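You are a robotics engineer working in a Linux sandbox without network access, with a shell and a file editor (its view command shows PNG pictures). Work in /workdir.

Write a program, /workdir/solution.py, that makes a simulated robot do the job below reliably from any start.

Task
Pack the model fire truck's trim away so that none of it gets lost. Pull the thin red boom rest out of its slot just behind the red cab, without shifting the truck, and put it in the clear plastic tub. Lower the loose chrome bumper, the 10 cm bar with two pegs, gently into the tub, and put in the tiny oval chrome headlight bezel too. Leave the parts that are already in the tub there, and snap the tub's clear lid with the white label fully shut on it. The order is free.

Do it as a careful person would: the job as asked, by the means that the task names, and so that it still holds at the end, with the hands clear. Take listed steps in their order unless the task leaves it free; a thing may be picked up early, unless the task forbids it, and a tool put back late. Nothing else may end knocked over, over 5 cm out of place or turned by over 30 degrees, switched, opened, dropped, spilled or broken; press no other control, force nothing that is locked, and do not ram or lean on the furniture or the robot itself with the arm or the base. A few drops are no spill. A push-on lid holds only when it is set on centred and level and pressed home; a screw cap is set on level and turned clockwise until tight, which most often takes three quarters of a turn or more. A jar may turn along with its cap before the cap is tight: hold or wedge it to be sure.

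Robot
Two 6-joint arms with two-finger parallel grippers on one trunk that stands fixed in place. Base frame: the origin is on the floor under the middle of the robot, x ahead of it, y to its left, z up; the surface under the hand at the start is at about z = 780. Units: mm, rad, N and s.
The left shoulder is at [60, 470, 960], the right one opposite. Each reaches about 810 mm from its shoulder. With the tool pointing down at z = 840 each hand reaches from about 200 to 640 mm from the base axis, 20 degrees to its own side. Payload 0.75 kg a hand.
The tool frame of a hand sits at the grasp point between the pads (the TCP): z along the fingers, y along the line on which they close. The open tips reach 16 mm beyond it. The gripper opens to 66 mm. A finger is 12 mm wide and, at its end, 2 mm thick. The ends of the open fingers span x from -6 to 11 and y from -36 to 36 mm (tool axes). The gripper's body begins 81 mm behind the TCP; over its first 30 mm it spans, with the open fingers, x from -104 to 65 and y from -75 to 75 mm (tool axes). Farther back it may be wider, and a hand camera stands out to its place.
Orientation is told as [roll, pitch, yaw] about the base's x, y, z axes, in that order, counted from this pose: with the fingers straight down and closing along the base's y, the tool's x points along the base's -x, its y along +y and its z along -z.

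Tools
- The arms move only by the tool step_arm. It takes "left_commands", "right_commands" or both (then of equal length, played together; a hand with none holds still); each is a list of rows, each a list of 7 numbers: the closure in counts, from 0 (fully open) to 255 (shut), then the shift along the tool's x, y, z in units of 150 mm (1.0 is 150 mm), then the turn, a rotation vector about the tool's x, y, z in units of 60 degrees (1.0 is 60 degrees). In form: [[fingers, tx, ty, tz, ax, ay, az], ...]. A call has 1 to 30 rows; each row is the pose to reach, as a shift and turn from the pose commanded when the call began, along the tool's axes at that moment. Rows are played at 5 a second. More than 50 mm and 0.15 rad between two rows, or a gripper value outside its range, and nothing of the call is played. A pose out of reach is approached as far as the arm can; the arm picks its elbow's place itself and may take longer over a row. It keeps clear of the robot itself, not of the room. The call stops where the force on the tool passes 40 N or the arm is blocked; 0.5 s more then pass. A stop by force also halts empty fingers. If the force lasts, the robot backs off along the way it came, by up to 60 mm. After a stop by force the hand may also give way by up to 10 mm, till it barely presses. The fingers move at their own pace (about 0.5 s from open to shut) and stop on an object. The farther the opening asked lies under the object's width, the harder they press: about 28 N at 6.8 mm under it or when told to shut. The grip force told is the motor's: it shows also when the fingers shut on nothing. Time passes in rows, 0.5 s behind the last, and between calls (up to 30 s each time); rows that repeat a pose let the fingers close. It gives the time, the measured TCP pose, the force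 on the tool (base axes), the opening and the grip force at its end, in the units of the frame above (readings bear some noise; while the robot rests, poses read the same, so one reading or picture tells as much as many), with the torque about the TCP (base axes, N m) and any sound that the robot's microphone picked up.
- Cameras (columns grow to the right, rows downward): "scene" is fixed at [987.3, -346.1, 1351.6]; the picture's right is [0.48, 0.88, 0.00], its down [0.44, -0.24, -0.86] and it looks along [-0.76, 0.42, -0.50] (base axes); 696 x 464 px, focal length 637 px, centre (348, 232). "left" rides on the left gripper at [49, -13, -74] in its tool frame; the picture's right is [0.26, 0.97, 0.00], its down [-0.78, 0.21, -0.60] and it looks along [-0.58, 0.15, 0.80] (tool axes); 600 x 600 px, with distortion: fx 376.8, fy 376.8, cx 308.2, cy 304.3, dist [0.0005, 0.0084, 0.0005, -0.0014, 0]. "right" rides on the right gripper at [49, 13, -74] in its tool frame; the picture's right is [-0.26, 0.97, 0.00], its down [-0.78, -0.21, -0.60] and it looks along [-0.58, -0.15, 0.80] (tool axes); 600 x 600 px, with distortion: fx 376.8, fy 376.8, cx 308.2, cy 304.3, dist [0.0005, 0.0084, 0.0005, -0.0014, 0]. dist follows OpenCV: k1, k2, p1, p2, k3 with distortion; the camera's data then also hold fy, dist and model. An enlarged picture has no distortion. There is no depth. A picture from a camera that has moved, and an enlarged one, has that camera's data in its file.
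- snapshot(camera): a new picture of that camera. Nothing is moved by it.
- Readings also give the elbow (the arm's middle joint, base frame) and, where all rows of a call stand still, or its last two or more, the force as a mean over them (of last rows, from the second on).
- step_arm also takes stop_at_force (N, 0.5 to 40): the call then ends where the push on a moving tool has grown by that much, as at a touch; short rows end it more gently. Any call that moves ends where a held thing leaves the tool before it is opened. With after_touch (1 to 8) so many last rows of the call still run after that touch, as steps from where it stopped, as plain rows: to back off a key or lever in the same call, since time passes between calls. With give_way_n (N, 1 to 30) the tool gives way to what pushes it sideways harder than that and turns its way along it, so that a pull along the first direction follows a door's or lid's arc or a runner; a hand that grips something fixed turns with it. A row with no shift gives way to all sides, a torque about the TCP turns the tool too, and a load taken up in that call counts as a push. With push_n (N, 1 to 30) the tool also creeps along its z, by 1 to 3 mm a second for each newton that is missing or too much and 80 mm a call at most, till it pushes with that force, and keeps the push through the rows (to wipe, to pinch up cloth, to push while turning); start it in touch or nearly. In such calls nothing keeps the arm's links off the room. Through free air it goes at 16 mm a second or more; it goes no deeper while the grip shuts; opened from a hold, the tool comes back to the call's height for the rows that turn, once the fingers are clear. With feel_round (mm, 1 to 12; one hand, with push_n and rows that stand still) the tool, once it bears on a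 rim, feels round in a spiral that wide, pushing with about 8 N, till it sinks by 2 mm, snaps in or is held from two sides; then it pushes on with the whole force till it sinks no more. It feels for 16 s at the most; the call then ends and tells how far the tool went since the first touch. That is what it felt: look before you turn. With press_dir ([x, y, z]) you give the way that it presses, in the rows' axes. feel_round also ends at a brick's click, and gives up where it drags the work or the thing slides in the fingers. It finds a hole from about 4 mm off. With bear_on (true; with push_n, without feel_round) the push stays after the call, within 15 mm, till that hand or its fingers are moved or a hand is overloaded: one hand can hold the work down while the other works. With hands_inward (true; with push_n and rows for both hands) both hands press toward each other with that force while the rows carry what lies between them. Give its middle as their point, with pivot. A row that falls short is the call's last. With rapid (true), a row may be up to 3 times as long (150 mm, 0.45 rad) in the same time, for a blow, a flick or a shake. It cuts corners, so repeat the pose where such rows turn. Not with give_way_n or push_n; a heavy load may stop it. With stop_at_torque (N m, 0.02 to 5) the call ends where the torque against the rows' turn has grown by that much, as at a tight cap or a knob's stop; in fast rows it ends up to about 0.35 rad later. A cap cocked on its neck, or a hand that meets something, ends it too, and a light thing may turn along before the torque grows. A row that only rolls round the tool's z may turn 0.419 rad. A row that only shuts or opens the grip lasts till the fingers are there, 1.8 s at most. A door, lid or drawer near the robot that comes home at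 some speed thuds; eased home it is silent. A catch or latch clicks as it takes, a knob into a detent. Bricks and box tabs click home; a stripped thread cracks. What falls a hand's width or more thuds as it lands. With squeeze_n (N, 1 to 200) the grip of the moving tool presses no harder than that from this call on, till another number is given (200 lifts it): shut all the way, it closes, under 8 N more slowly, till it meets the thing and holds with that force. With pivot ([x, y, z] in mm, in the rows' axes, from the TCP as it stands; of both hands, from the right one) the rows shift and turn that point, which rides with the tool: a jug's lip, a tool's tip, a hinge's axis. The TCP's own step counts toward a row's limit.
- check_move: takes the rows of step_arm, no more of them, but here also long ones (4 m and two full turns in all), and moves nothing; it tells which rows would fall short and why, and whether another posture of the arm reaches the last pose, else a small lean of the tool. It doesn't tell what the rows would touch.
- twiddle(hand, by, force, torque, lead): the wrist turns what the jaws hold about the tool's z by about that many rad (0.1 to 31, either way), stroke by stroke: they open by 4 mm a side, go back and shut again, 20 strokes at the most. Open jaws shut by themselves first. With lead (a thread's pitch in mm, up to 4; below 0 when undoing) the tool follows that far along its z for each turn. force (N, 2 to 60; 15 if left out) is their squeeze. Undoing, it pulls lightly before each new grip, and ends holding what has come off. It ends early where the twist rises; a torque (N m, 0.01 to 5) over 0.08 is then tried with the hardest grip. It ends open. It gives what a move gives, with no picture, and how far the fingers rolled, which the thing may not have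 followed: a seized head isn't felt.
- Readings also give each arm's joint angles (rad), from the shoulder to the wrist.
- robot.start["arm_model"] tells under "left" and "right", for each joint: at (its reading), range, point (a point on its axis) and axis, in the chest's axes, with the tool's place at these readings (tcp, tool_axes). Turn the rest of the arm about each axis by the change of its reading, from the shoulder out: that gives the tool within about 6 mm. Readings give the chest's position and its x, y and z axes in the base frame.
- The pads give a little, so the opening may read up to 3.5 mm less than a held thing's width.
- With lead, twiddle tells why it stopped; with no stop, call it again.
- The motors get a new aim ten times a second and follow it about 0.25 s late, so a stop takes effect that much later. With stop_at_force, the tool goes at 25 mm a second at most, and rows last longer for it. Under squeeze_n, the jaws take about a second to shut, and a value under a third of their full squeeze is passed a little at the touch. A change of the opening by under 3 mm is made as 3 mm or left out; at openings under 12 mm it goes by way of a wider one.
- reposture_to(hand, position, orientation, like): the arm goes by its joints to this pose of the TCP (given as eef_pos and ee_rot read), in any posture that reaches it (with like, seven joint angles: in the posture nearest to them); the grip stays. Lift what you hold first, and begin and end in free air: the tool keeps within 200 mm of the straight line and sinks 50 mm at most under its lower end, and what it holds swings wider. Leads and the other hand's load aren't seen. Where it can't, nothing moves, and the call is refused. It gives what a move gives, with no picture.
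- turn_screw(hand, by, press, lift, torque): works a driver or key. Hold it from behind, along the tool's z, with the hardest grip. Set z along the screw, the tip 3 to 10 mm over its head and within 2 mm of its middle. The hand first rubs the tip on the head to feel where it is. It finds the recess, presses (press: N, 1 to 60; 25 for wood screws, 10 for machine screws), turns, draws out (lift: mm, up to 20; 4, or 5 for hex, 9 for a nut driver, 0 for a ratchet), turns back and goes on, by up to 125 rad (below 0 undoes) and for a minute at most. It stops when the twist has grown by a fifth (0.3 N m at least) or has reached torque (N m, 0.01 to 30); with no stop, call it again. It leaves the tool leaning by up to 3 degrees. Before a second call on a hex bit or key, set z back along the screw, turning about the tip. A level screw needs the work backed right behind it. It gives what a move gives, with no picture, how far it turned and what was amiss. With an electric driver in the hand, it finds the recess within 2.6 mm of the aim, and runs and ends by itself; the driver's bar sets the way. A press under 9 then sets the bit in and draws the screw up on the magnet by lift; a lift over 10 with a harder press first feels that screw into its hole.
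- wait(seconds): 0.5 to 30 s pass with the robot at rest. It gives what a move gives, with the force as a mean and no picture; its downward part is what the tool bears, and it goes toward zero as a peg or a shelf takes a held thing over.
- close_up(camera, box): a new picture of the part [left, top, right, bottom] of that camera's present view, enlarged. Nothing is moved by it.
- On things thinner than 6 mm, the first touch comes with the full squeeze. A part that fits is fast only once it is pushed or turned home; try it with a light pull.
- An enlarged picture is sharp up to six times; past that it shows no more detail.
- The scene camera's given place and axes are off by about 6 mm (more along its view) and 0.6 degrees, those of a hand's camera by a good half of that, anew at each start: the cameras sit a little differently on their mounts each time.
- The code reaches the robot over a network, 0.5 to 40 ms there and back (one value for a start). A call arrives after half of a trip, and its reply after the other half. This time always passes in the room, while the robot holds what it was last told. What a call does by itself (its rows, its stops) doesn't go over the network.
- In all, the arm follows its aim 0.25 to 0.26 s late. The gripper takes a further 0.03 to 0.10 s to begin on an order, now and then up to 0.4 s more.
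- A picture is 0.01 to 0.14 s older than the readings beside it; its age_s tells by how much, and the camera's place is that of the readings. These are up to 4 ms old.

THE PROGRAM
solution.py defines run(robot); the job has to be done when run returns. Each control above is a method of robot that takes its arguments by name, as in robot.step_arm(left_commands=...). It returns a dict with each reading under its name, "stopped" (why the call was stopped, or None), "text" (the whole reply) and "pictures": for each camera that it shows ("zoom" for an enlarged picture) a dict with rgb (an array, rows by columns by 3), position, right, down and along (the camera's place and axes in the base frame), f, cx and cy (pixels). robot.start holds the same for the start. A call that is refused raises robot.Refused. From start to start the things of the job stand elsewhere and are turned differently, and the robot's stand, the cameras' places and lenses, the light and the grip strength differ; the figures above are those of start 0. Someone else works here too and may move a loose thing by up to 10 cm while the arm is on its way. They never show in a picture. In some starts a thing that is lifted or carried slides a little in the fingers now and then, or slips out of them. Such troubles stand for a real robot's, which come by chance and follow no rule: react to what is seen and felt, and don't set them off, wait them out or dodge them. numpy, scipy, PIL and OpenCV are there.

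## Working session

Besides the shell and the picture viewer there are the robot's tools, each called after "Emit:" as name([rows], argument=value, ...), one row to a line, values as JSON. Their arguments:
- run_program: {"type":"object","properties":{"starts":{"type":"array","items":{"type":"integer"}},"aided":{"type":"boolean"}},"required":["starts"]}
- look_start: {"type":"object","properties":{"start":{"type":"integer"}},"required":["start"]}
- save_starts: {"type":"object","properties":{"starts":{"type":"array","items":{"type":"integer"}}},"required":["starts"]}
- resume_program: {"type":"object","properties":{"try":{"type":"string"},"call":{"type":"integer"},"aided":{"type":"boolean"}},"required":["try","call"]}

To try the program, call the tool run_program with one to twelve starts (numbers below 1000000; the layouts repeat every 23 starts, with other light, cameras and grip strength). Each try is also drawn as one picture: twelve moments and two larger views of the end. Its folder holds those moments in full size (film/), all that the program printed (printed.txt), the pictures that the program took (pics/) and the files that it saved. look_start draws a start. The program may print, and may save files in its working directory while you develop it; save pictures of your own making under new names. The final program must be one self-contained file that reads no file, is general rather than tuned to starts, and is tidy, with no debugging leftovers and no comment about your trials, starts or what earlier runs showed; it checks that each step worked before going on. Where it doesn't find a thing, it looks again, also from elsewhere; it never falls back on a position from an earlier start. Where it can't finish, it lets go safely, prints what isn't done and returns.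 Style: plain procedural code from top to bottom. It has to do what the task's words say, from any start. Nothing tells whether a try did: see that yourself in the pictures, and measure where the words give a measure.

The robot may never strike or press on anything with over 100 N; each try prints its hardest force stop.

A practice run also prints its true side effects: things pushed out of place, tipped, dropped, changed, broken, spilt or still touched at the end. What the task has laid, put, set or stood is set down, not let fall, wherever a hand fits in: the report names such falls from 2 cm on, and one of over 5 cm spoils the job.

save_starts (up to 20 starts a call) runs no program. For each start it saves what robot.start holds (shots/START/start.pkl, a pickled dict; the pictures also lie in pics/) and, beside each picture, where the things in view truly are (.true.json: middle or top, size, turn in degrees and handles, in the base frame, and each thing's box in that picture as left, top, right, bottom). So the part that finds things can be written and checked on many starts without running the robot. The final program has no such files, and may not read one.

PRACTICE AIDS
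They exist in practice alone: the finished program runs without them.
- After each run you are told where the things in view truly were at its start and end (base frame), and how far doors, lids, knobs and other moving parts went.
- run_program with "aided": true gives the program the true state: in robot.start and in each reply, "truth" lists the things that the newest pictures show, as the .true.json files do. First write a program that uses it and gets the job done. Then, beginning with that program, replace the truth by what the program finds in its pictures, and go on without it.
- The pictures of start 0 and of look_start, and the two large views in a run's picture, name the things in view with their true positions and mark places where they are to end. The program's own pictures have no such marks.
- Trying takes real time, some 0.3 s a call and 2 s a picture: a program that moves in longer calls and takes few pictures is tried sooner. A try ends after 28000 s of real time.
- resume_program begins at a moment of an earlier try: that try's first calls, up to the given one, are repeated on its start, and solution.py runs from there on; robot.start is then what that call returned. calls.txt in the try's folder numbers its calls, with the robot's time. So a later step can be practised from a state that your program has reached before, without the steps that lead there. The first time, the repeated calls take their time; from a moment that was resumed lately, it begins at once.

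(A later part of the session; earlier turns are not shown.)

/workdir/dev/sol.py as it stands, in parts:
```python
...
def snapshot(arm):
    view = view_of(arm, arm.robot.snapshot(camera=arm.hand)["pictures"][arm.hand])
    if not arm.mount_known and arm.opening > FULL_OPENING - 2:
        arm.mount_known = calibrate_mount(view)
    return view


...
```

Emit:
run_program(starts=[3000,3001,3002,3003,3004,3005,3006,3007,3008,3009,3010,3011], aided=true)

```text
start 3000: the program ran to its end; ended at 527 s after 282 calls; force stops 0; side effects: bumper was dropped, not set down; chrome bumper was let fall 23 cm into its place; picture: runs/039_start3000/film.png
truly, at the start (base frame, mm): boom rest middle [638.0, -146.0, 854.0], turned -89.0 degrees; parts tub middle [392.0, -156.0, 805.0], turned 169.0 degrees; chrome bumper middle [384.0, 14.0, 792.0], turned -144.0 degrees; headlight bezel middle [285.0, 72.0, 782.0], turned 128.0 degrees; model extinguisher middle [395.0, -113.0, 785.0], turned 175.0 degrees; model extinguisher middle [416.0, -119.0, 785.0], turned 165.0 degrees; roof beacon middle [377.0, -168.0, 786.0], turned 165.0 degrees; roof beacon middle [408.0, -176.0, 786.0], turned 165.0 degrees; truck cab middle [637.0, -72.0, 841.0], turned -89.0 degrees; front left wheel middle [595.0, -96.0, 804.0], turned to -0.0 degrees (shut 0.0, open 360.0); tub lid middle [380.0, -350.0, 783.0], turned -90.0 degrees; model fire truck middle [640.0, -249.0, 824.0], turned -89.0 degrees
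truly, at the end (base frame, mm): boom rest middle [363.0, -130.0, 783.0], turned -6.0 degrees; parts tub middle [390.0, -155.0, 805.0], turned 169.0 degrees; chrome bumper middle [385.0, -199.0, 800.0], turned -176.0 degrees; rear left wheel middle [608.0, -374.0, 804.0], turned to -1.5 degrees (shut 0.0, open 360.0); tub lid middle [390.0, -155.0, 828.0], turned -11.0 degrees; roof beacon middle [374.0, -166.0, 786.0], turned 167.0 degrees; wax tin middle [555.0, -680.0, 787.0], turned -90.0 degrees; model extinguisher middle [415.0, -117.0, 785.0], turned 165.0 degrees; model extinguisher middle [393.0, -112.0, 785.0], turned 175.0 degrees; model fire truck middle [640.0, -249.0, 824.0], turned -89.0 degrees
truly, parts that move: front left wheel turns from 0 (shut) to 360 (open) degrees: -0 at the start, -1.5 to -0 on the way, -1.5 at the end; rear left wheel turns from 0 (shut) to 360 (open) degrees: -0 at the start, -1.5 to -0 on the way, -1.5 at the end; clothes peg leg turns from 0 (shut) to 14 (open) degrees: -0 at the start, -0 to -0 on the way, -0 at the end; clothes peg leg turns from 0 (shut) to 14 (open) degrees: -0 at the start, -0 to -0 on the way, -0 at the end; clothes peg leg turns from 0 (shut) to 14 (open) degrees: -0 at the start, -0 to -0 on the way, -0 at the end; clothes peg leg turns from 0 (shut) to 14 (open) degrees: -0 at the start, -0 to -0 on the way, -0 at the end
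The trim is in the tub and the lid is shut.
 219   412s       !! stopped stopped in row 5 (right hand): the held thing left the tool; the commanded pose is now the measured one []
 275   511s        !! stopped None ['heard: snap']

start 3001: the program ran to its end; ended at 449 s after 239 calls; force stops 0; side effects: none; picture: runs/039_start3001/film.png
truly, at the start (base frame, mm): boom rest middle [638.0, 54.0, 854.0], turned -89.0 degrees; parts tub middle [390.0, 31.0, 805.0], turned -11.0 degrees; chrome bumper middle [393.0, 240.0, 792.0], turned -103.0 degrees; headlight bezel middle [320.0, 298.0, 782.0], turned 36.0 degrees; tub lid middle [380.0, -150.0, 783.0], turned -90.0 degrees; model extinguisher middle [366.0, -7.0, 785.0], turned -15.0 degrees; model extinguisher middle [387.0, -12.0, 785.0], turned -5.0 degrees; roof beacon middle [374.0, 51.0, 786.0], turned -15.0 degrees; roof beacon middle [405.0, 43.0, 786.0], turned -15.0 degrees; rear left wheel middle [608.0, -175.0, 804.0], turned to -0.0 degrees (shut 0.0, open 360.0); model fire truck middle [640.0, -49.0, 824.0], turned -89.0 degrees; front left wheel middle [595.0, 104.0, 804.0], turned to -0.0 degrees (shut 0.0, open 360.0); truck cab middle [637.0, 128.0, 841.0], turned -89.0 degrees; front right wheel middle [679.0, 106.0, 804.0], turned to -0.0 degrees (shut 0.0, open 360.0)
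truly, at the end (base frame, mm): boom rest middle [421.0, 13.0, 783.0], turned 157.0 degrees; parts tub middle [388.0, 34.0, 805.0], turned -11.0 degrees; chrome bumper middle [392.0, 91.0, 794.0], turned 95.0 degrees; headlight bezel middle [371.0, 28.0, 783.0], turned -101.0 degrees; wax tin middle [555.0, -480.0, 787.0], turned -90.0 degrees; cement brush middle [545.0, -661.0, 783.0], turned -92.0 degrees; dusting brush middle [507.0, -684.0, 785.0], turned -89.0 degrees; wide paint brush middle [580.0, -662.0, 784.0], turned -86.0 degrees; fine paint brush middle [612.0, -661.0, 783.0], turned -89.0 degrees; mixing cup middle [670.0, -570.0, 801.0], turned -90.0 degrees
truly, parts that move: rear left wheel turns from 0 (shut) to 360 (open) degrees: -0 at the start, -5.4 to -0 on the way, -5.4 at the end; front left wheel turns from 0 (shut) to 360 (open) degrees: -0 at the start, -5.6 to 2 on the way, -5.6 at the end; front right wheel turns from 0 (shut) to 360 (open) degrees: -0 at the start, -5.6 to 2 on the way, -5.6 at the end; clothes peg leg turns from 0 (shut) to 14 (open) degrees: -0 at the start, -0 to -0 on the way, -0 at the end; clothes peg leg turns from 0 (shut) to 14 (open) degrees: -0 at the start, -0 to -0 on the way, -0 at the end; clothes peg leg turns from 0 (shut) to 14 (open) degrees: -0 at the start, -0 to -0 on the way, -0 at the end; clothes peg leg turns from 0 (shut) to 14 (open) degrees: -0 at the start, -0 to -0 on the way, -0 at the end
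The trim is in the tub and the lid is shut.
 184   346s       !! stopped stopped in row 17 (right hand): the held thing left the tool; the commanded pose is now the measured one []
 232   432s        !! stopped None ['heard: snap']

start 3002: the program ran to its end; ended at 401 s after 217 calls; force stops 0; side effects: none; picture: runs/039_start3002/film.png
truly, at the start (base frame, mm): boom rest middle [638.0, 54.0, 854.0], turned -89.0 degrees; parts tub middle [390.0, 19.0, 805.0], turned 73.0 degrees; chrome bumper middle [376.0, 303.0, 792.0], turned -88.0 degrees; headlight bezel middle [354.0, 183.0, 782.0], turned -139.0 degrees; roof beacon middle [368.0, 5.0, 786.0], turned 69.0 degrees; tub lid middle [380.0, -150.0, 783.0], turned -90.0 degrees; roof beacon middle [379.0, 35.0, 786.0], turned 69.0 degrees; model extinguisher middle [425.0, -9.0, 785.0], turned 69.0 degrees; model extinguisher middle [432.0, 12.0, 785.0], turned 79.0 degrees; truck cab middle [637.0, 128.0, 841.0], turned -89.0 degrees; front left wheel middle [595.0, 104.0, 804.0], turned to -0.0 degrees (shut 0.0, open 360.0); rear left wheel middle [608.0, -175.0, 804.0], turned to -0.0 degrees (shut 0.0, open 360.0); model fire truck middle [640.0, -49.0, 824.0], turned -89.0 degrees
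truly, at the end (base frame, mm): boom rest middle [417.0, 49.0, 783.0], turned -110.0 degrees; parts tub middle [388.0, 23.0, 805.0], turned 74.0 degrees; chrome bumper middle [342.0, 46.0, 794.0], turned 134.0 degrees; headlight bezel middle [389.0, -2.0, 783.0], turned 165.0 degrees; wax tin middle [555.0, -480.0, 787.0], turned -90.0 degrees; cement brush middle [545.0, -661.0, 783.0], turned -92.0 degrees; dusting brush middle [507.0, -684.0, 785.0], turned -89.0 degrees; wide paint brush middle [580.0, -662.0, 784.0], turned -86.0 degrees; fine paint brush middle [612.0, -661.0, 783.0], turned -89.0 degrees; mixing cup middle [670.0, -570.0, 801.0], turned -90.0 degrees
truly, parts that move: front left wheel turns from 0 (shut) to 360 (open) degrees: -0 at the start, -1.7 to 5.5 on the way, -1.7 at the end; rear left wheel turns from 0 (shut) to 360 (open) degrees: -0 at the start, -1.7 to -0 on the way, -1.7 at the end; clothes peg leg turns from 0 (shut) to 14 (open) degrees: -0 at the start, -0 to -0 on the way, -0 at the end; clothes peg leg turns from 0 (shut) to 14 (open) degrees: -0 at the start, -0 to -0 on the way, -0 at the end; clothes peg leg turns from 0 (shut) to 14 (open) degrees: -0 at the start, -0 to -0 on the way, -0 at the end; front right wheel turns from 0 (shut) to 360 (open) degrees: -0 at the start, -1.7 to 5.5 on the way, -1.7 at the end; rear right wheel turns from 0 (shut) to 360 (open) degrees: -0 at the start, -1.7 to -0 on the way, -1.7 at the end; clothes peg leg turns from 0 (shut) to 14 (open) degrees: -0 at the start, -0 to -0 on the way, -0 at the end
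The trim is in the tub and the lid is shut.
 210   384s        !! stopped None ['heard: snap']

start 3003: the program ran to its end; ended at 461 s after 241 calls; force stops 0; side effects: none; picture: runs/039_start3003/film.png
truly, at the start (base frame, mm): boom rest middle [638.0, 54.0, 854.0], turned -89.0 degrees; parts tub middle [364.0, 29.0, 805.0], turned -2.0 degrees; chrome bumper middle [331.0, 303.0, 792.0], turned 6.0 degrees; headlight bezel middle [246.0, 59.0, 782.0], turned -100.0 degrees; tub lid middle [380.0, -150.0, 783.0], turned -90.0 degrees; model extinguisher middle [346.0, -12.0, 785.0], turned -6.0 degrees; model extinguisher middle [368.0, -14.0, 785.0], turned 4.0 degrees; roof beacon middle [345.0, 47.0, 786.0], turned -6.0 degrees; roof beacon middle [377.0, 43.0, 786.0], turned -6.0 degrees; rear left wheel middle [608.0, -175.0, 804.0], turned to -0.0 degrees (shut 0.0, open 360.0); model fire truck middle [640.0, -49.0, 824.0], turned -89.0 degrees; front left wheel middle [595.0, 104.0, 804.0], turned to -0.0 degrees (shut 0.0, open 360.0); truck cab middle [637.0, 128.0, 841.0], turned -89.0 degrees
truly, at the end (base frame, mm): boom rest middle [402.0, 8.0, 783.0], turned 172.0 degrees; parts tub middle [364.0, 27.0, 805.0], turned -2.0 degrees; chrome bumper middle [364.0, 83.0, 794.0], turned 104.0 degrees; headlight bezel middle [349.0, 20.0, 783.0], turned 103.0 degrees; wax tin middle [555.0, -480.0, 787.0], turned -90.0 degrees; clothes peg leg middle [520.0, 590.0, 790.0], turned to -0.0 degrees (shut 0.0, open 14.0); clothes peg middle [520.0, 585.0, 784.0], turned -95.0 degrees; clothes peg leg middle [550.0, 590.0, 790.0], turned to -0.0 degrees (shut 0.0, open 14.0); clothes peg middle [550.0, 585.0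, 784.0], turned -87.0 degrees; clothes peg leg middle [579.0, 590.0, 790.0], turned to -0.0 degrees (shut 0.0, open 14.0); clothes peg middle [580.0, 585.0, 784.0], turned -79.0 degrees; cement brush middle [545.0, -661.0, 783.0], turned -92.0 degrees; dusting brush middle [507.0, -684.0, 785.0], turned -89.0 degrees; wide paint brush middle [580.0, -662.0, 784.0], turned -86.0 degrees; fine paint brush middle [612.0, -661.0, 783.0], turned -89.0 degrees; mixing cup middle [670.0, -570.0, 801.0], turned -90.0 degrees
truly, parts that move: rear left wheel turns from 0 (shut) to 360 (open) degrees: -0 at the start, -5.6 to -0 on the way, -5.6 at the end; front left wheel turns from 0 (shut) to 360 (open) degrees: -0 at the start, -5.6 to -0 on the way, -5.6 at the end; clothes peg leg turns from 0 (shut) to 14 (open) degrees: -0 at the start, -0 to -0 on the way, -0 at the end; clothes peg leg turns from 0 (shut) to 14 (open) degrees: -0 at the start, -0 to -0 on the way, -0 at the end; clothes peg leg turns from 0 (shut) to 14 (open) degrees: -0 at the start, -0 to -0 on the way, -0 at the end; front right wheel turns from 0 (shut) to 360 (open) degrees: -0 at the start, -5.6 to -0 on the way, -5.6 at the end
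The trim is in the tub and the lid is shut.
 234   444s        !! stopped None ['heard: snap']

start 3004: the program ran to its end; ended at 450 s after 238 calls; force stops 0; side effects: none; picture: runs/039_start3004/film.png
truly, at the start (base frame, mm): boom rest middle [638.0, 53.0, 854.0], turned -89.0 degrees; parts tub middle [372.0, 47.0, 805.0], turned -140.0 degrees; chrome bumper middle [450.0, 289.0, 792.0], turned -30.0 degrees; headlight bezel middle [300.0, 299.0, 782.0], turned 7.0 degrees; roof beacon middle [372.0, 28.0, 786.0], turned -144.0 degrees; tub lid middle [380.0, -150.0, 783.0], turned -90.0 degrees; roof beacon middle [398.0, 47.0, 786.0], turned -144.0 degrees; model extinguisher middle [340.0, 76.0, 785.0], turned -134.0 degrees; model extinguisher middle [358.0, 89.0, 785.0], turned -144.0 degrees; model fire truck middle [640.0, -49.0, 824.0], turned -89.0 degrees; rear left wheel middle [608.0, -175.0, 804.0], turned to -0.0 degrees (shut 0.0, open 360.0); front left wheel middle [595.0, 104.0, 804.0], turned to -0.0 degrees (shut 0.0, open 360.0); truck cab middle [637.0, 128.0, 841.0], turned -89.0 degrees; magnifier head middle [652.0, 268.0, 1254.0], turned to -0.0 degrees (shut -15.0, open 60.0)
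truly, at the end (base frame, mm): boom rest middle [335.0, 42.0, 783.0], turned -176.0 degrees; parts tub middle [373.0, 46.0, 805.0], turned -139.0 degrees; chrome bumper middle [412.0, 7.0, 794.0], turned -34.0 degrees; headlight bezel middle [378.0, 64.0, 783.0], turned -34.0 degrees; wax tin middle [555.0, -480.0, 787.0], turned -90.0 degrees; cement brush middle [545.0, -661.0, 783.0], turned -92.0 degrees; dusting brush middle [507.0, -684.0, 785.0], turned -89.0 degrees; wide paint brush middle [580.0, -662.0, 784.0], turned -86.0 degrees; fine paint brush middle [612.0, -661.0, 783.0], turned -89.0 degrees; mixing cup middle [670.0, -570.0, 801.0], turned -90.0 degrees; magnifier head middle [652.0, 268.0, 1254.0], turned to -0.0 degrees (shut -15.0, open 60.0); model extinguisher middle [359.0, 88.0, 785.0], turned -143.0 degrees
truly, parts that move: rear left wheel turns from 0 (shut) to 360 (open) degrees: -0 at the start, -3.1 to -0 on the way, -3.1 at the end; front left wheel turns from 0 (shut) to 360 (open) degrees: -0 at the start, -3.1 to 4.4 on the way, -3.1 at the end; magnifier head turns from -15 (shut) to 60 (open) degrees: -0 at the start, -0 to -0 on the way, -0 at the end; clothes peg leg turns from 0 (shut) to 14 (open) degrees: -0 at the start, -0 to -0 on the way, -0 at the end; clothes peg leg turns from 0 (shut) to 14 (open) degrees: -0 at the start, -0 to -0 on the way, -0 at the end; clothes peg leg turns from 0 (shut) to 14 (open) degrees: -0 at the start, -0 to -0 on the way, -0 at the end
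The trim is in the tub and the lid is shut.
 174   328s       !! stopped stopped in row 17 (right hand): the held thing left the tool; the commanded pose is now the measured one []
 231   433s        !! stopped None ['heard: snap']

start 3005: the program ran to its end; ended at 391 s after 215 calls; force stops 0; side effects: none; picture: runs/039_start3005/film.png
truly, at the start (base frame, mm): boom rest middle [638.0, 104.0, 854.0], turned -89.0 degrees; parts tub middle [380.0, 80.0, 805.0], turned -90.0 degrees; chrome bumper middle [430.0, 211.0, 792.0], turned 122.0 degrees; headlight bezel middle [354.0, 263.0, 782.0], turned -174.0 degrees; tub lid middle [380.0, -100.0, 783.0], turned -90.0 degrees; model extinguisher middle [337.0, 75.0, 785.0], turned -84.0 degrees; roof beacon middle [395.0, 68.0, 786.0], turned -94.0 degrees; model extinguisher middle [339.0, 97.0, 785.0], turned -94.0 degrees; roof beacon middle [397.0, 100.0, 786.0], turned -94.0 degrees; rear left wheel middle [608.0, -125.0, 804.0], turned to -0.0 degrees (shut 0.0, open 360.0); model fire truck middle [640.0, 1.0, 824.0], turned -89.0 degrees; magnifier head middle [651.0, 318.0, 1254.0], turned to -0.0 degrees (shut -15.0, open 60.0); front left wheel middle [595.0, 154.0, 804.0], turned to -0.0 degrees (shut 0.0, open 360.0); truck cab middle [637.0, 178.0, 841.0], turned -89.0 degrees
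truly, at the end (base frame, mm): boom rest middle [366.0, 49.0, 783.0], turned -113.0 degrees; parts tub middle [381.0, 81.0, 805.0], turned -90.0 degrees; chrome bumper middle [440.0, 79.0, 794.0], turned -1.0 degrees; headlight bezel middle [376.0, 99.0, 783.0], turned 0.0 degrees; wax tin middle [555.0, -430.0, 787.0], turned -90.0 degrees; dusting brush middle [507.0, -634.0, 785.0], turned -89.0 degrees; cement brush middle [545.0, -611.0, 783.0], turned -92.0 degrees; wide paint brush middle [580.0, -612.0, 784.0], turned -86.0 degrees; fine paint brush middle [612.0, -611.0, 783.0], turned -89.0 degrees; mixing cup middle [670.0, -520.0, 801.0], turned -90.0 degrees; magnifier head middle [651.0, 318.0, 1254.0], turned to -0.0 degrees (shut -15.0, open 60.0); tub lid middle [381.0, 81.0, 828.0], turned -90.0 degrees; model extinguisher middle [339.0, 98.0, 785.0], turned -94.0 degrees; roof beacon middle [397.0, 101.0, 786.0], turned -95.0 degrees; mixing cup middle [695.0, -590.0, 801.0], turned -90.0 degrees; truck cab middle [637.0, 178.0, 841.0], turned -89.0 degrees
truly, parts that move: rear left wheel turns from 0 (shut) to 360 (open) degrees: -0 at the start, -1.7 to -0 on the way, -1.7 at the end; magnifier head turns from -15 (shut) to 60 (open) degrees: -0 at the start, -0 to -0 on the way, -0 at the end; front left wheel turns from 0 (shut) to 360 (open) degrees: -0 at the start, -1.7 to 4.3 on the way, -1.7 at the end; clothes peg leg turns from 0 (shut) to 14 (open) degrees: -0 at the start, -0 to -0 on the way, -0 at the end; clothes peg leg turns from 0 (shut) to 14 (open) degrees: -0 at the start, -0 to -0 on the way, -0 at the end; clothes peg leg turns from 0 (shut) to 14 (open) degrees: -0 at the start, -0 to -0 on the way, -0 at the end;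 front right wheel turns from 0 (shut) to 360 (open) degrees: -1.7 at the start, -1.7 to -1.7 on the way, -1.7 at the end
The trim is in the tub and the lid is shut.
 208   375s        !! stopped None ['heard: snap']

start 3006: the program ran to its end; ended at 395 s after 211 calls; force stops 0; side effects: none; picture: runs/039_start3006/film.png
truly, at the start (base frame, mm): boom rest middle [638.0, 53.0, 854.0], turned -89.0 degrees; parts tub middle [401.0, 11.0, 805.0], turned -99.0 degrees; chrome bumper middle [297.0, 230.0, 792.0], turned 147.0 degrees; headlight bezel middle [273.0, 124.0, 782.0], turned -63.0 degrees; tub lid middle [380.0, -150.0, 783.0], turned -90.0 degrees; model extinguisher middle [358.0, 13.0, 785.0], turned -93.0 degrees; roof beacon middle [414.0, -3.0, 786.0], turned -103.0 degrees; model extinguisher middle [363.0, 34.0, 785.0], turned -103.0 degrees; roof beacon middle [421.0, 28.0, 786.0], turned -103.0 degrees; rear left wheel middle [608.0, -175.0, 804.0], turned to -0.0 degrees (shut 0.0, open 360.0); model fire truck middle [640.0, -49.0, 824.0], turned -89.0 degrees; front left wheel middle [595.0, 104.0, 804.0], turned to -0.0 degrees (shut 0.0, open 360.0); truck cab middle [637.0, 128.0, 841.0], turned -89.0 degrees; magnifier head middle [652.0, 268.0, 1254.0], turned to -0.0 degrees (shut -15.0, open 60.0)
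truly, at the end (base frame, mm): boom rest middle [376.0, -14.0, 783.0], turned -122.0 degrees; parts tub middle [399.0, 15.0, 805.0], turned -99.0 degrees; chrome bumper middle [441.0, 13.0, 794.0], turned -159.0 degrees; headlight bezel middle [394.0, 35.0, 783.0], turned -9.0 degrees; wax tin middle [555.0, -480.0, 787.0], turned -90.0 degrees; cement brush middle [545.0, -661.0, 783.0], turned -92.0 degrees; dusting brush middle [507.0, -684.0, 785.0], turned -89.0 degrees; wide paint brush middle [580.0, -662.0, 784.0], turned -86.0 degrees; fine paint brush middle [612.0, -661.0, 783.0], turned -89.0 degrees; mixing cup middle [670.0, -570.0, 801.0], turned -90.0 degrees; magnifier head middle [652.0, 268.0, 1254.0], turned to -0.0 degrees (shut -15.0, open 60.0)
truly, parts that move: rear left wheel turns from 0 (shut) to 360 (open) degrees: -0 at the start, -4.2 to -0 on the way, -4.2 at the end; front left wheel turns from 0 (shut) to 360 (open) degrees: -0 at the start, -5.6 to 5.2 on the way, 5.2 at the end; magnifier head turns from -15 (shut) to 60 (open) degrees: -0 at the start, -0 to -0 on the way, -0 at the end; clothes peg leg turns from 0 (shut) to 14 (open) degrees: -0 at the start, -0 to -0 on the way, -0 at the end; clothes peg leg turns from 0 (shut) to 14 (open) degrees: -0 at the start, -0 to -0 on the way, -0 at the end; clothes peg leg turns from 0 (shut) to 14 (open) degrees: -0 at the start, -0 to -0 on the way, -0 at the end; clothes peg leg turns from 0 (shut) to 14 (open) degrees: -0 at the start, -0 to -0 on the way, -0 at the end
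The trim is in the tub and the lid is shut.
 204   378s        !! stopped None ['heard: snap']

start 3007: the program ran to its end; ended at 395 s after 218 calls; force stops 0; side effects: none; picture: runs/039_start3007/film.png
truly, at the start (base frame, mm): boom rest middle [638.0, 53.0, 854.0], turned -89.0 degrees; parts tub middle [406.0, 29.0, 805.0], turned 109.0 degrees; chrome bumper middle [379.0, 268.0, 792.0], turned 99.0 degrees; headlight bezel middle [351.0, 145.0, 782.0], turned 109.0 degrees; tub lid middle [380.0, -150.0, 783.0], turned -90.0 degrees; roof beacon middle [388.0, 36.0, 786.0], turned 105.0 degrees; roof beacon middle [396.0, 5.0, 786.0], turned 105.0 degrees; model extinguisher middle [445.0, 48.0, 785.0], turned 115.0 degrees; model extinguisher middle [451.0, 26.0, 785.0], turned 105.0 degrees; truck cab middle [637.0, 128.0, 841.0], turned -89.0 degrees; front left wheel middle [595.0, 104.0, 804.0], turned to -0.0 degrees (shut 0.0, open 360.0); rear left wheel middle [608.0, -175.0, 804.0], turned to -0.0 degrees (shut 0.0, open 360.0)
truly, at the end (base frame, mm): boom rest middle [413.0, 73.0, 783.0], turned -89.0 degrees; parts tub middle [405.0, 33.0, 805.0], turned 109.0 degrees; chrome bumper middle [369.0, 17.0, 794.0], turned 49.0 degrees; headlight bezel middle [421.0, 15.0, 783.0], turned -163.0 degrees; wax tin middle [555.0, -480.0, 787.0], turned -90.0 degrees; cement brush middle [545.0, -661.0, 783.0], turned -92.0 degrees; dusting brush middle [507.0, -684.0, 785.0], turned -89.0 degrees; wide paint brush middle [580.0, -662.0, 784.0], turned -86.0 degrees; fine paint brush middle [612.0, -661.0, 783.0], turned -89.0 degrees; mixing cup middle [670.0, -570.0, 801.0], turned -90.0 degrees
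truly, parts that move: front left wheel turns from 0 (shut) to 360 (open) degrees: -0 at the start, -0 to 5.5 on the way, 5.5 at the end; rear left wheel turns from 0 (shut) to 360 (open) degrees: -0 at the start, -0 to 5.5 on the way, 5.5 at the end; clothes peg leg turns from 0 (shut) to 14 (open) degrees: -0 at the start, -0 to -0 on the way, -0 at the end; clothes peg leg turns from 0 (shut) to 14 (open) degrees: -0 at the start, -0 to -0 on the way, -0 at the end; clothes peg leg turns from 0 (shut) to 14 (open) degrees: -0 at the start, -0 to -0 on the way, -0 at the end; clothes peg leg turns from 0 (shut) to 14 (open) degrees: -0 at the start, -0 to -0 on the way, -0 at the end
The trim is in the tub and the lid is shut.
 211   378s        !! stopped None ['heard: snap']

start 3008: the program ran to its end; ended at 408 s after 214 calls; force stops 1, the hardest at 40 N; side effects: none; picture: runs/039_start3008/film.png
truly, at the start (base frame, mm): boom rest middle [638.0, 53.0, 854.0], turned -89.0 degrees; parts tub middle [380.0, 30.0, 805.0], turned -90.0 degrees; chrome bumper middle [396.0, 166.0, 792.0], turned -134.0 degrees; headlight bezel middle [256.0, 174.0, 782.0], turned 154.0 degrees; model extinguisher middle [337.0, 25.0, 785.0], turned -84.0 degrees; model extinguisher middle [339.0, 47.0, 785.0], turned -94.0 degrees; tub lid middle [380.0, -150.0, 783.0], turned -90.0 degrees; roof beacon middle [395.0, 18.0, 786.0], turned -94.0 degrees; roof beacon middle [397.0, 50.0, 786.0], turned -94.0 degrees; rear left wheel middle [608.0, -175.0, 804.0], turned to -0.0 degrees (shut 0.0, open 360.0); model fire truck middle [640.0, -49.0, 824.0], turned -89.0 degrees; front left wheel middle [595.0, 104.0, 804.0], turned to -0.0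 degrees (shut 0.0, open 360.0); truck cab middle [637.0, 128.0, 841.0], turned -89.0 degrees; magnifier head middle [652.0, 268.0, 1254.0], turned to -0.0 degrees (shut -15.0, open 60.0)
truly, at the end (base frame, mm): boom rest middle [363.0, 0.0, 783.0], turned -111.0 degrees; parts tub middle [377.0, 28.0, 805.0], turned -90.0 degrees; chrome bumper middle [433.0, 33.0, 794.0], turned 15.0 degrees; headlight bezel middle [368.0, 46.0, 783.0], turned 0.0 degrees; clothes peg leg middle [521.0, 590.0, 790.0], turned to -0.0 degrees (shut 0.0, open 14.0); clothes peg middle [520.0, 585.0, 784.0], turned -95.0 degrees; wax tin middle [555.0, -480.0, 787.0], turned -90.0 degrees; clothes peg leg middle [550.0, 590.0, 790.0], turned to -0.0 degrees (shut 0.0, open 14.0); clothes peg middle [550.0, 585.0, 784.0], turned -87.0 degrees; clothes peg leg middle [579.0, 590.0, 790.0], turned to -0.0 degrees (shut 0.0, open 14.0); clothes peg middle [580.0, 585.0, 784.0], turned -79.0 degrees; cement brush middle [545.0, -661.0, 783.0], turned -92.0 degrees; dusting brush middle [507.0, -684.0, 785.0], turned -89.0 degrees; wide paint brush middle [580.0, -662.0, 784.0], turned -86.0 degrees; fine paint brush middle [612.0, -661.0, 783.0], turned -89.0 degrees; mixing cup middle [670.0, -570.0, 801.0], turned -90.0 degrees
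truly, parts that move: rear left wheel turns from 0 (shut) to 360 (open) degrees: -0 at the start, -0.3 to -0 on the way, -0.3 at the end; front left wheel turns from 0 (shut) to 360 (open) degrees: -0 at the start, -0.3 to 4.3 on the way, -0.3 at the end; magnifier head turns from -15 (shut) to 60 (open) degrees: -0 at the start, -0 to -0 on the way, -0 at the end; clothes peg leg turns from 0 (shut) to 14 (open) degrees: -0 at the start, -0 to -0 on the way, -0 at the end; clothes peg leg turns from 0 (shut) to 14 (open) degrees: -0 at the start, -0 to -0 on the way, -0 at the end; clothes peg leg turns from 0 (shut) to 14 (open) degrees: -0 at the start, -0 to -0 on the way, -0 at the end; front right wheel turns from 0 (shut) to 360 (open) degrees: -0 at the start, -0 to -0 on the way, -0 at the end
The trim is in the tub and the lid is shut.
 207   391s        !! stopped stopped in row 5 (left hand): the force on the tool passed its limit at 40 N (the readings are from after the stop); the

start 3009: the program ran to its end; ended at 445 s after 227 calls; force stops 0; side effects: none; picture: runs/039_start3009/film.png
truly, at the start (base frame, mm): boom rest middle [638.0, 53.0, 854.0], turned -89.0 degrees; parts tub middle [371.0, 11.0, 805.0], turned -78.0 degrees; chrome bumper middle [396.0, 298.0, 792.0], turned -129.0 degrees; headlight bezel middle [247.0, 54.0, 782.0], turned -160.0 degrees; tub lid middle [380.0, -150.0, 783.0], turned -90.0 degrees; model extinguisher middle [330.0, -3.0, 785.0], turned -72.0 degrees; roof beacon middle [388.0, 2.0, 786.0], turned -82.0 degrees; model extinguisher middle [327.0, 19.0, 785.0], turned -82.0 degrees; roof beacon middle [383.0, 34.0, 786.0], turned -82.0 degrees; rear left wheel middle [608.0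, -175.0, 804.0], turned to -0.0 degrees (shut 0.0, open 360.0); model fire truck middle [640.0, -49.0, 824.0], turned -89.0 degrees; front left wheel middle [595.0, 104.0, 804.0], turned to -0.0 degrees (shut 0.0, open 360.0); truck cab middle [637.0, 128.0, 841.0], turned -89.0 degrees
truly, at the end (base frame, mm): boom rest middle [359.0, -20.0, 783.0], turned -110.0 degrees; parts tub middle [369.0, 13.0, 805.0], turned -78.0 degrees; chrome bumper middle [426.0, 28.0, 794.0], turned 12.0 degrees; headlight bezel middle [357.0, 32.0, 783.0], turned 12.0 degrees; wax tin middle [555.0, -480.0, 787.0], turned -90.0 degrees; clothes peg leg middle [521.0, 590.0, 790.0], turned to -0.0 degrees (shut 0.0, open 14.0); clothes peg leg middle [550.0, 590.0, 790.0], turned to -0.0 degrees (shut 0.0, open 14.0); clothes peg middle [550.0, 585.0, 784.0], turned -87.0 degrees; clothes peg leg middle [579.0, 590.0, 790.0], turned to -0.0 degrees (shut 0.0, open 14.0); clothes peg middle [580.0, 585.0, 784.0], turned -79.0 degrees; cement brush middle [545.0, -661.0, 783.0], turned -92.0 degrees; dusting brush middle [507.0, -684.0, 785.0], turned -89.0 degrees; wide paint brush middle [580.0, -662.0, 784.0], turned -86.0 degrees; mixing cup middle [670.0, -570.0, 801.0], turned -90.0 degrees; fine paint brush middle [612.0, -661.0, 783.0], turned -89.0 degrees; rear left wheel middle [608.0, -174.0, 804.0], turned to -0.9 degrees (shut 0.0, open 360.0)
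truly, parts that move: rear left wheel turns from 0 (shut) to 360 (open) degrees: -0 at the start, -0.9 to -0 on the way, -0.9 at the end; front left wheel turns from 0 (shut) to 360 (open) degrees: -0 at the start, -0.9 to 5.2 on the way, -0.9 at the end; clothes peg leg turns from 0 (shut) to 14 (open) degrees: -0 at the start, -0 to -0 on the way, -0 at the end; magnifier head turns from -15 (shut) to 60 (open) degrees: -0 at the start, -0 to -0 on the way, -0 at the end; clothes peg leg turns from 0 (shut) to 14 (open) degrees: -0 at the start, -0 to -0 on the way, -0 at the end; clothes peg leg turns from 0 (shut) to 14 (open) degrees: -0 at the start, -0 to -0 on the way, -0 at the end; clothes peg leg turns from 0 (shut) to 14 (open) degrees: -0 at the start, -0 to -0 on the way, -0 at the end
The trim is in the tub and the lid is shut.
 220   428s        !! stopped None ['heard: snap']

start 3010: the program ran to its end; ended at 395 s after 217 calls; force stops 0; side effects: none; picture: runs/039_start3010/film.png
truly, at the start (base frame, mm): boom rest middle [638.0, 103.0, 854.0], turned -89.0 degrees; parts tub middle [371.0, 86.0, 805.0], turned -130.0 degrees; chrome bumper middle [403.0, 315.0, 792.0], turned -24.0 degrees; headlight bezel middle [279.0, 259.0, 782.0], turned -38.0 degrees; dusting brush middle [507.0, -634.0, 785.0], turned -89.0 degrees; cement brush middle [545.0, -611.0, 783.0], turned -92.0 degrees; wide paint brush middle [580.0, -612.0, 784.0], turned -86.0 degrees; fine paint brush middle [612.0, -611.0, 783.0], turned -89.0 degrees; wax tin middle [555.0, -430.0, 787.0], turned -90.0 degrees; sanding block middle [600.0, -800.0, 791.0], turned -20.0 degrees; model extinguisher middle [350.0, 126.0, 785.0], turned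 -134.0 degrees; buffing sponge middle [545.0, -885.0, 790.0]; model extinguisher middle [335.0, 109.0, 785.0], turned -124.0 degrees; mixing cup middle [670.0, -520.0, 801.0], turned -90.0 degrees; mixing cup middle [695.0, -590.0, 801.0], turned -90.0 degrees; roof beacon middle [397.0, 90.0, 786.0], turned -134.0 degrees
truly, at the end (base frame, mm): boom rest middle [335.0, 77.0, 783.0], turned 59.0 degrees; parts tub middle [371.0, 87.0, 805.0], turned -130.0 degrees; chrome bumper middle [417.0, 48.0, 794.0], turned -39.0 degrees; headlight bezel middle [378.0, 111.0, 783.0], turned -41.0 degrees; wax tin middle [555.0, -430.0, 787.0], turned -90.0 degrees; dusting brush middle [507.0, -634.0, 785.0], turned -89.0 degrees; cement brush middle [545.0, -611.0, 783.0], turned -92.0 degrees; wide paint brush middle [580.0, -612.0, 784.0], turned -86.0 degrees; fine paint brush middle [612.0, -611.0, 783.0], turned -89.0 degrees; model extinguisher middle [350.0, 127.0, 785.0], turned -134.0 degrees; mixing cup middle [670.0, -520.0, 801.0], turned -90.0 degrees; tub lid middle [371.0, 87.0, 828.0], turned -130.0 degrees; model extinguisher middle [335.0, 110.0, 785.0], turned -124.0 degrees; truck cab middle [637.0, 176.0, 841.0], turned -89.0 degrees; roof beacon middle [396.0, 92.0, 786.0], turned -135.0 degrees
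truly, parts that move: front left wheel turns from 0 (shut) to 360 (open) degrees: -0 at the start, -0 to 5.6 on the way, 5.6 at the end; rear left wheel turns from 0 (shut) to 360 (open) degrees: -0 at the start, -0 to 5.6 on the way, 5.6 at the end; clothes peg leg turns from 0 (shut) to 14 (open) degrees: -0 at the start, -0 to -0 on the way, -0 at the end; clothes peg leg turns from 0 (shut) to 14 (open) degrees: -0 at the start, -0 to -0 on the way, -0 at the end; clothes peg leg turns from 0 (shut) to 14 (open) degrees: -0 at the start, -0 to -0 on the way, -0 at the end
The trim is in the tub and the lid is shut.
 210   379s        !! stopped None ['heard: snap']

start 3011: the program ran to its end; ended at 505 s after 266 calls; force stops 0; side effects: none; picture: runs/039_start3011/film.png
truly, at the start (base frame, mm): boom rest middle [638.0, 104.0, 854.0], turned -89.0 degrees; parts tub middle [405.0, 85.0, 805.0], turned 6.0 degrees; chrome bumper middle [426.0, 392.0, 792.0], turned 43.0 degrees; headlight bezel middle [343.0, 211.0, 782.0], turned -135.0 degrees; tub lid middle [380.0, -100.0, 783.0], turned -90.0 degrees; model extinguisher middle [392.0, 42.0, 785.0], turned 2.0 degrees; model extinguisher middle [414.0, 43.0, 785.0], turned 12.0 degrees; roof beacon middle [383.0, 100.0, 786.0], turned 2.0 degrees; roof beacon middle [416.0, 101.0, 786.0], turned 2.0 degrees; magnifier head middle [651.0, 318.0, 1254.0], turned to -0.0 degrees (shut -15.0, open 60.0); rear left wheel middle [608.0, -125.0, 804.0], turned to -0.0 degrees (shut 0.0, open 360.0); model fire truck middle [640.0, 1.0, 824.0], turned -89.0 degrees; truck cab middle [637.0, 178.0, 841.0], turned -89.0 degrees; clothes peg leg middle [520.0, 640.0, 790.0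], turned to -0.0 degrees (shut 0.0, open 14.0); clothes peg middle [520.0, 635.0, 784.0], turned -95.0 degrees; clothes peg leg middle [550.0, 640.0, 790.0], turned to -0.0 degrees (shut 0.0, open 14.0)
truly, at the end (base frame, mm): boom rest middle [435.0, 70.0, 783.0], turned 174.0 degrees; parts tub middle [397.0, 84.0, 805.0], turned 6.0 degrees; chrome bumper middle [396.0, 121.0, 794.0], turned -55.0 degrees; headlight bezel middle [388.0, 73.0, 783.0], turned 96.0 degrees; wax tin middle [555.0, -430.0, 787.0], turned -90.0 degrees; dusting brush middle [507.0, -634.0, 785.0], turned -89.0 degrees; cement brush middle [545.0, -611.0, 783.0], turned -92.0 degrees; wide paint brush middle [580.0, -612.0, 784.0], turned -86.0 degrees; fine paint brush middle [612.0, -611.0, 783.0], turned -89.0 degrees; mixing cup middle [670.0, -520.0, 801.0], turned -90.0 degrees; magnifier head middle [651.0, 318.0, 1254.0], turned to -0.0 degrees (shut -15.0, open 60.0); tub lid middle [397.0, 84.0, 828.0], turned -174.0 degrees; mixing cup middle [695.0, -590.0, 801.0], turned -90.0 degrees; roof beacon middle [377.0, 99.0, 786.0], turned 2.0 degrees; roof beacon middle [411.0, 100.0, 786.0], turned 5.0 degrees
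truly, parts that move: magnifier head turns from -15 (shut) to 60 (open) degrees: -0 at the start, -0 to -0 on the way, -0 at the end; rear left wheel turns from 0 (shut) to 360 (open) degrees: -0 at the start, -5.6 to -0 on the way, -5.6 at the end; clothes peg leg turns from 0 (shut) to 14 (open) degrees: -0 at the start, -0 to -0 on the way, -0 at the end; clothes peg leg turns from 0 (shut) to 14 (open) degrees: -0 at the start, -0 to -0 on the way, -0 at the end; clothes peg leg turns from 0 (shut) to 14 (open) degrees: -0 at the start, -0 to -0 on the way, -0 at the end; front left wheel turns from 0 (shut) to 360 (open) degrees: -0 at the start, -5.6 to 2.9 on the way, -5.6 at the end; clothes peg leg turns from 0 (shut) to 14 (open) degrees: -0 at the start, -0 to -0 on the way, -0 at the end
The trim is in the tub and the lid is shut.
 259   488s        !! stopped None ['heard: snap']
```

```bash
cd /workdir; sed -n 10,75p runs/039_start3000/trace.txt | cut -c1-210; sed -n 60,80p runs/039_start3000/calls.txt | cut -c1-250
```

```text
  46    85s   likely_places  (view view view view) bumper -> (<399.0 22.6 780.0 y124.5 t0.0>) 
  46    85s    best_grasp  bumper <399.0 22.6 780.0 y124.5 t0.0> -> right c6.3 w15 <396.9 22.9 798.6 y-55.2 t8.0> [ 0.2  0.6 -0.8] 
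  49    95s     match_closely view bumper <398.5 20.6 780.0 y124.5 t0.0> -> (0.57 <398.2 21.6 780.0 y126.9 t0.0>) 
  49    95s    confirm  view bumper [399.   22.6 780. ] (110 110) -> <398.2 21.6 780.0 y126.9 t0.0> 
  55   105s    arrive right <396.1 21.7 800.1 y-52.8 t8.0> [ 0.2  0.6 -0.8] -> True off [-0.1 -0.1  0.1] F [-18. -25.   2.]
  57   108s    take right bumper <398.2 21.6 780.0 y126.9 t0.0> 14.60 -> True tip [398.5  23.  782.9] open 13.8 F [-10. -14.   2.]
  57   108s   grip_lying  bumper <399.0 22.6 780.0 y124.5 t0.0> -> right 
  57   108s  pick  bumper -> right 
  58   111s   lift_clear  right -> True 
  59   111s        TRUTH chrome bumper [385.0, 15.0, 801.0] -144.0 0
  59   111s    tub_off_from_afar  -> [-11.2  -5.2   0.3] 
  59   111s   tub_in_place  -> True 
  62   119s  stow  right -> False 
  65   124s      TRUTH chrome bumper [387.0, -201.0, 800.0] -176.0 90
  65   124s   likely_places  (view) bumper -> () 
  65   124s   likely_places  (view) bumper on its front -> (<234.0 -123.0 780.0 y90.9 t0.0>) 
  65   124s    best_grasp  bumper on its front <234.0 -123.0 780.0 y90.9 t0.0> -> right c4.7 w10 <234.0 -120.0 798.0 y-89.1 t0.0> [ 0.1  0.6 -0.8] 
  68   130s     match_closely view bumper on its front <181.0 -18.5 780.0 y90.9 t0.0> -> (0.45 <181.1 -52.2 780.0 y90.9 t0.0>) 
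  68   130s    confirm  view bumper on its front [ 234. -123.  780.] (110 110) -> None 
  68   130s   grip_lying  bumper on its front <234.0 -123.0 780.0 y90.9 t0.0> -> None 
  70   134s   likely_places  (view) bumper -> () 
  70   134s   likely_places  (view) bumper on its front -> () 
  70   134s   stray_patch  view bumper -> <449.2 -290.1 780.0 y149.3 t0.0> 
  75   149s   lay_flat  <449.2 -290.1 780.0 y149.3 t0.0> -> None 
  78   154s   likely_places  (view) bumper -> () 
  78   154s   likely_places  (view) bumper on its front -> () 
  78   154s   stray_patch  view bumper -> <453.9 -231.0 780.0 y60.6 t0.0> 
  78   154s   lay_flat  <453.9 -231.0 780.0 y60.6 t0.0> -> None 
  80   158s   likely_places  (view) bumper -> () 
  80   158s   likely_places  (view) bumper on its front -> (<232.5 -107.8 780.0 y90.9 t0.0>) 
  80   158s    best_grasp  bumper on its front <232.5 -107.8 780.0 y90.9 t0.0> -> right c4.7 w10 <232.5 -104.8 798.0 y-89.1 t0.0> [ 0.1  0.6 -0.8] 
  83   165s     match_closely view bumper on its front <181.0 -6.3 780.0 y90.9 t0.0> -> (0.44 <181.1 -42.8 780.0 y90.9 t0.0>) 
  83   165s    confirm  view bumper on its front [ 232.5 -107.8  780. ] (110 110) -> None 
  83   165s   grip_lying  bumper on its front <232.5 -107.8 780.0 y90.9 t0.0> -> None 
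  98   189s   survey  0.00 370.00 -> None 
  98   189s   likely_places  (view view view view) bumper -> () 
 112   219s   survey  0.70 430.00 -> None 
 112   219s   likely_places  (view view view view) bumper -> () 
 126   246s   survey  -0.70 320.00 -> None 
 126   246s   likely_places  (view view view view) bumper -> (<487.5 -543.8 780.0 y-164.3 t0.0>) 
 126   246s    best_grasp  bumper <487.5 -543.8 780.0 y-164.3 t0.0> -> right c3.4 w15 <490.4 -543.0 798.0 y-164.3 t0.0> [ 0.6  0.1 -0.8] 
 128   258s    confirm  view bumper [ 487.5 -543.8  780. ] (110 110) -> None 
 128   258s   grip_lying  bumper <487.5 -543.8 780.0 y-164.3 t0.0> -> None 
 128   258s  pick  bumper -> None 
 130   262s    refit_ring  view tub -> True <396.9 -154.5 780.0 y79.4 t0.0>
 130   262s   find_ring  right tub -> view 
 136   273s   tub_off_from_afar  -> None 
 136   273s  inspect_tub  -> True ('None', 2591, None)
 136   273s pack  bumper -> True 
 139   277s     match_closely view boom rest in its slot <643.0 -143.9 780.0 y0.0 t0.0> -> (0.88 <642.9 -144.2 780.0 y2.2 t0.0>) 
 139   277s    confirm  view boom rest in its slot [ 643.  -143.9  780. ] (90 130) arr -> <642.9 -144.2 780.0 y2.2 t0.0> 
 145   286s    arrive right <615.7 -145.2 871.7 y2.2 t47.0> [ 0.6  0.  -0.8] -> True off [0.3 0.8 0.6] F [-15. -11.   4.]
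 146   288s    take right boom rest <642.9 -142.7 849.8 y2.2 t90.0> 3.00 -> True tip [ 630.6 -145.   863.6] open 2.7 F [-9. -8.  3.]
 146   288s   grip_in_slot  -> right 
 146   288s  pick  boom rest -> right 
 148   295s   lift_clear  right -> True 
 149   295s        TRUTH boom rest [541.0, -148.0, 899.0] -89.0 1
 149   295s    tub_off_from_afar  -> None 
 149   295s   tub_in_place  -> True 
 157   312s   arrive right <374.5 -138.6 829.5 y127.0 t24.0> [-0. -0. -1.] -> True off [-0.3 -0.   0.3] F [1. 2. 6.]
 158   312s        TRUTH boom rest [369.0, -121.0, 803.0] 31.0 33
 158   312s    tub_off_from_afar  -> [-11.3  -5.3  -0. ] 
 158   312s   tub_in_place  -> True 
 162   319s   let_go right 13.00 -> None tip [ 374.7 -130.3  856.6] open 12.6 F [ -3.  -1. -10.]
 162   319s  stow  right -> True 
 166   328s       TRUTH boom rest [365.0, -131.0, 783.0] -13.0 90
60 115.8 s step_arm
61 117.7 s step_arm
62 118.6 s step_arm
63 121.2 s step_arm
64 123.7 s step_arm
65 123.8 s snapshot
66 130.3 s step_arm
67 130.3 s snapshot
68 130.4 s close_up
69 133.6 s step_arm
70 133.6 s snapshot
71 139.2 s step_arm
72 139.9 s step_arm
73 141.7 s step_arm
74 146.4 s step_arm
75 149.0 s step_arm
76 152.3 s step_arm
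77 154.5 s step_arm
78 154.5 s snapshot
79 158.5 s step_arm
80 158.5 s snapshot
```

View /workdir/runs/039_start3000/film.png

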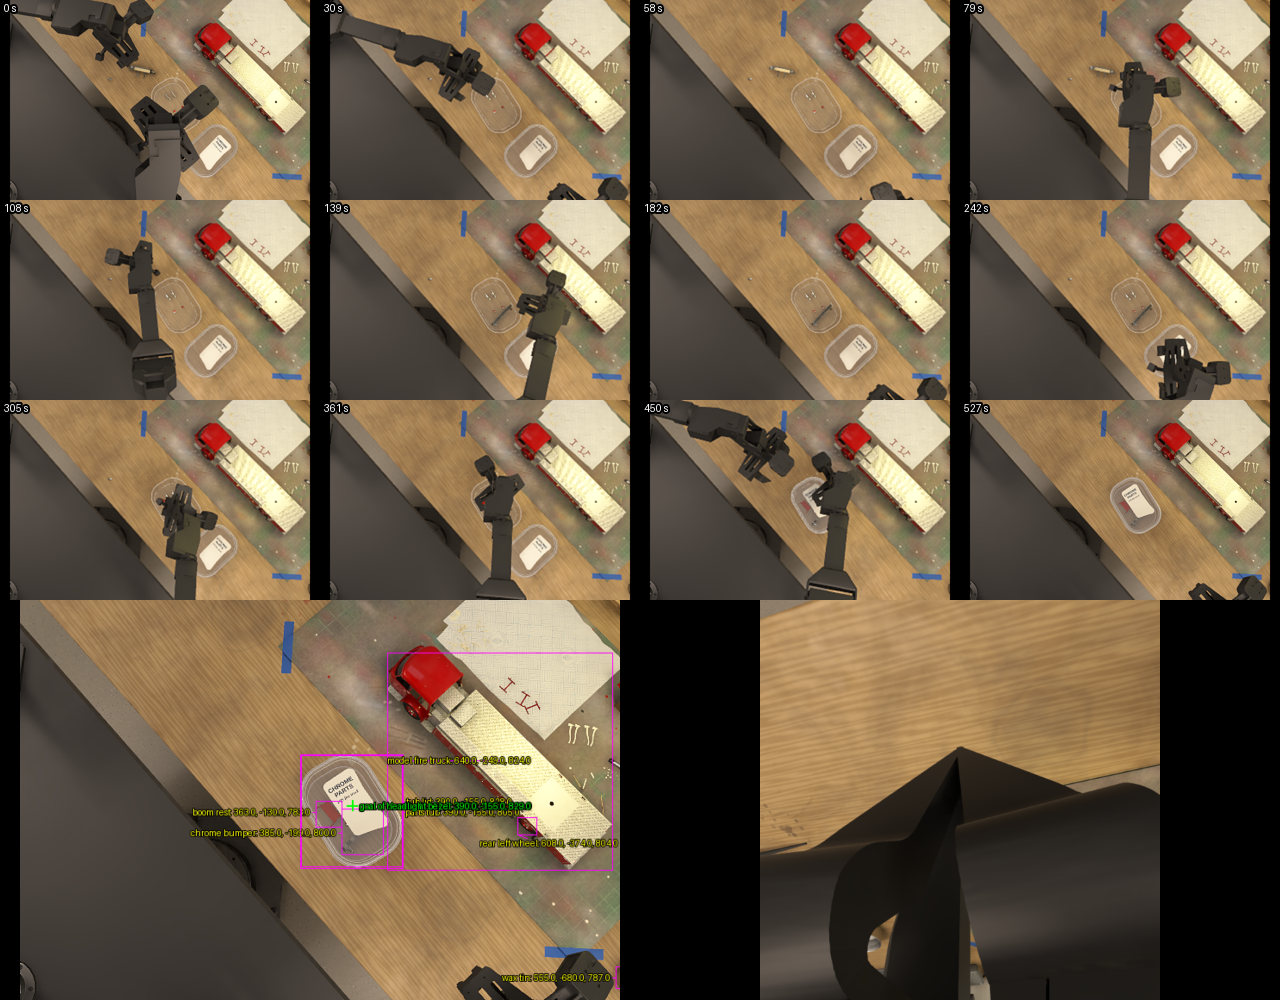

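```bash
cd /workdir; ls runs/039_start3000 runs/039_start3000/film; cat > solution.py <<'EOF'
def run(robot):
    print(robot.start["text"][:900])
    for t in robot.start.get("truth", []):
        if t["name"] in ("chrome bumper",): print(t)
    r = robot.snapshot(camera="right")
    for t in r.get("truth", []):
        if t["name"] in ("chrome bumper",): print(t)
EOF
```

```text
runs/039_start3000:
calls.txt
film
film.png
log.pkl
pics
printed.txt
solution.py
trace.txt

runs/039_start3000/film:
00_0s.png
01_30s.png
02_58s.png
03_79s.png
04_108s.png
05_139s.png
06_182s.png
07_242s.png
08_305s.png
09_361s.png
10_450s.png
11_527s.png
```

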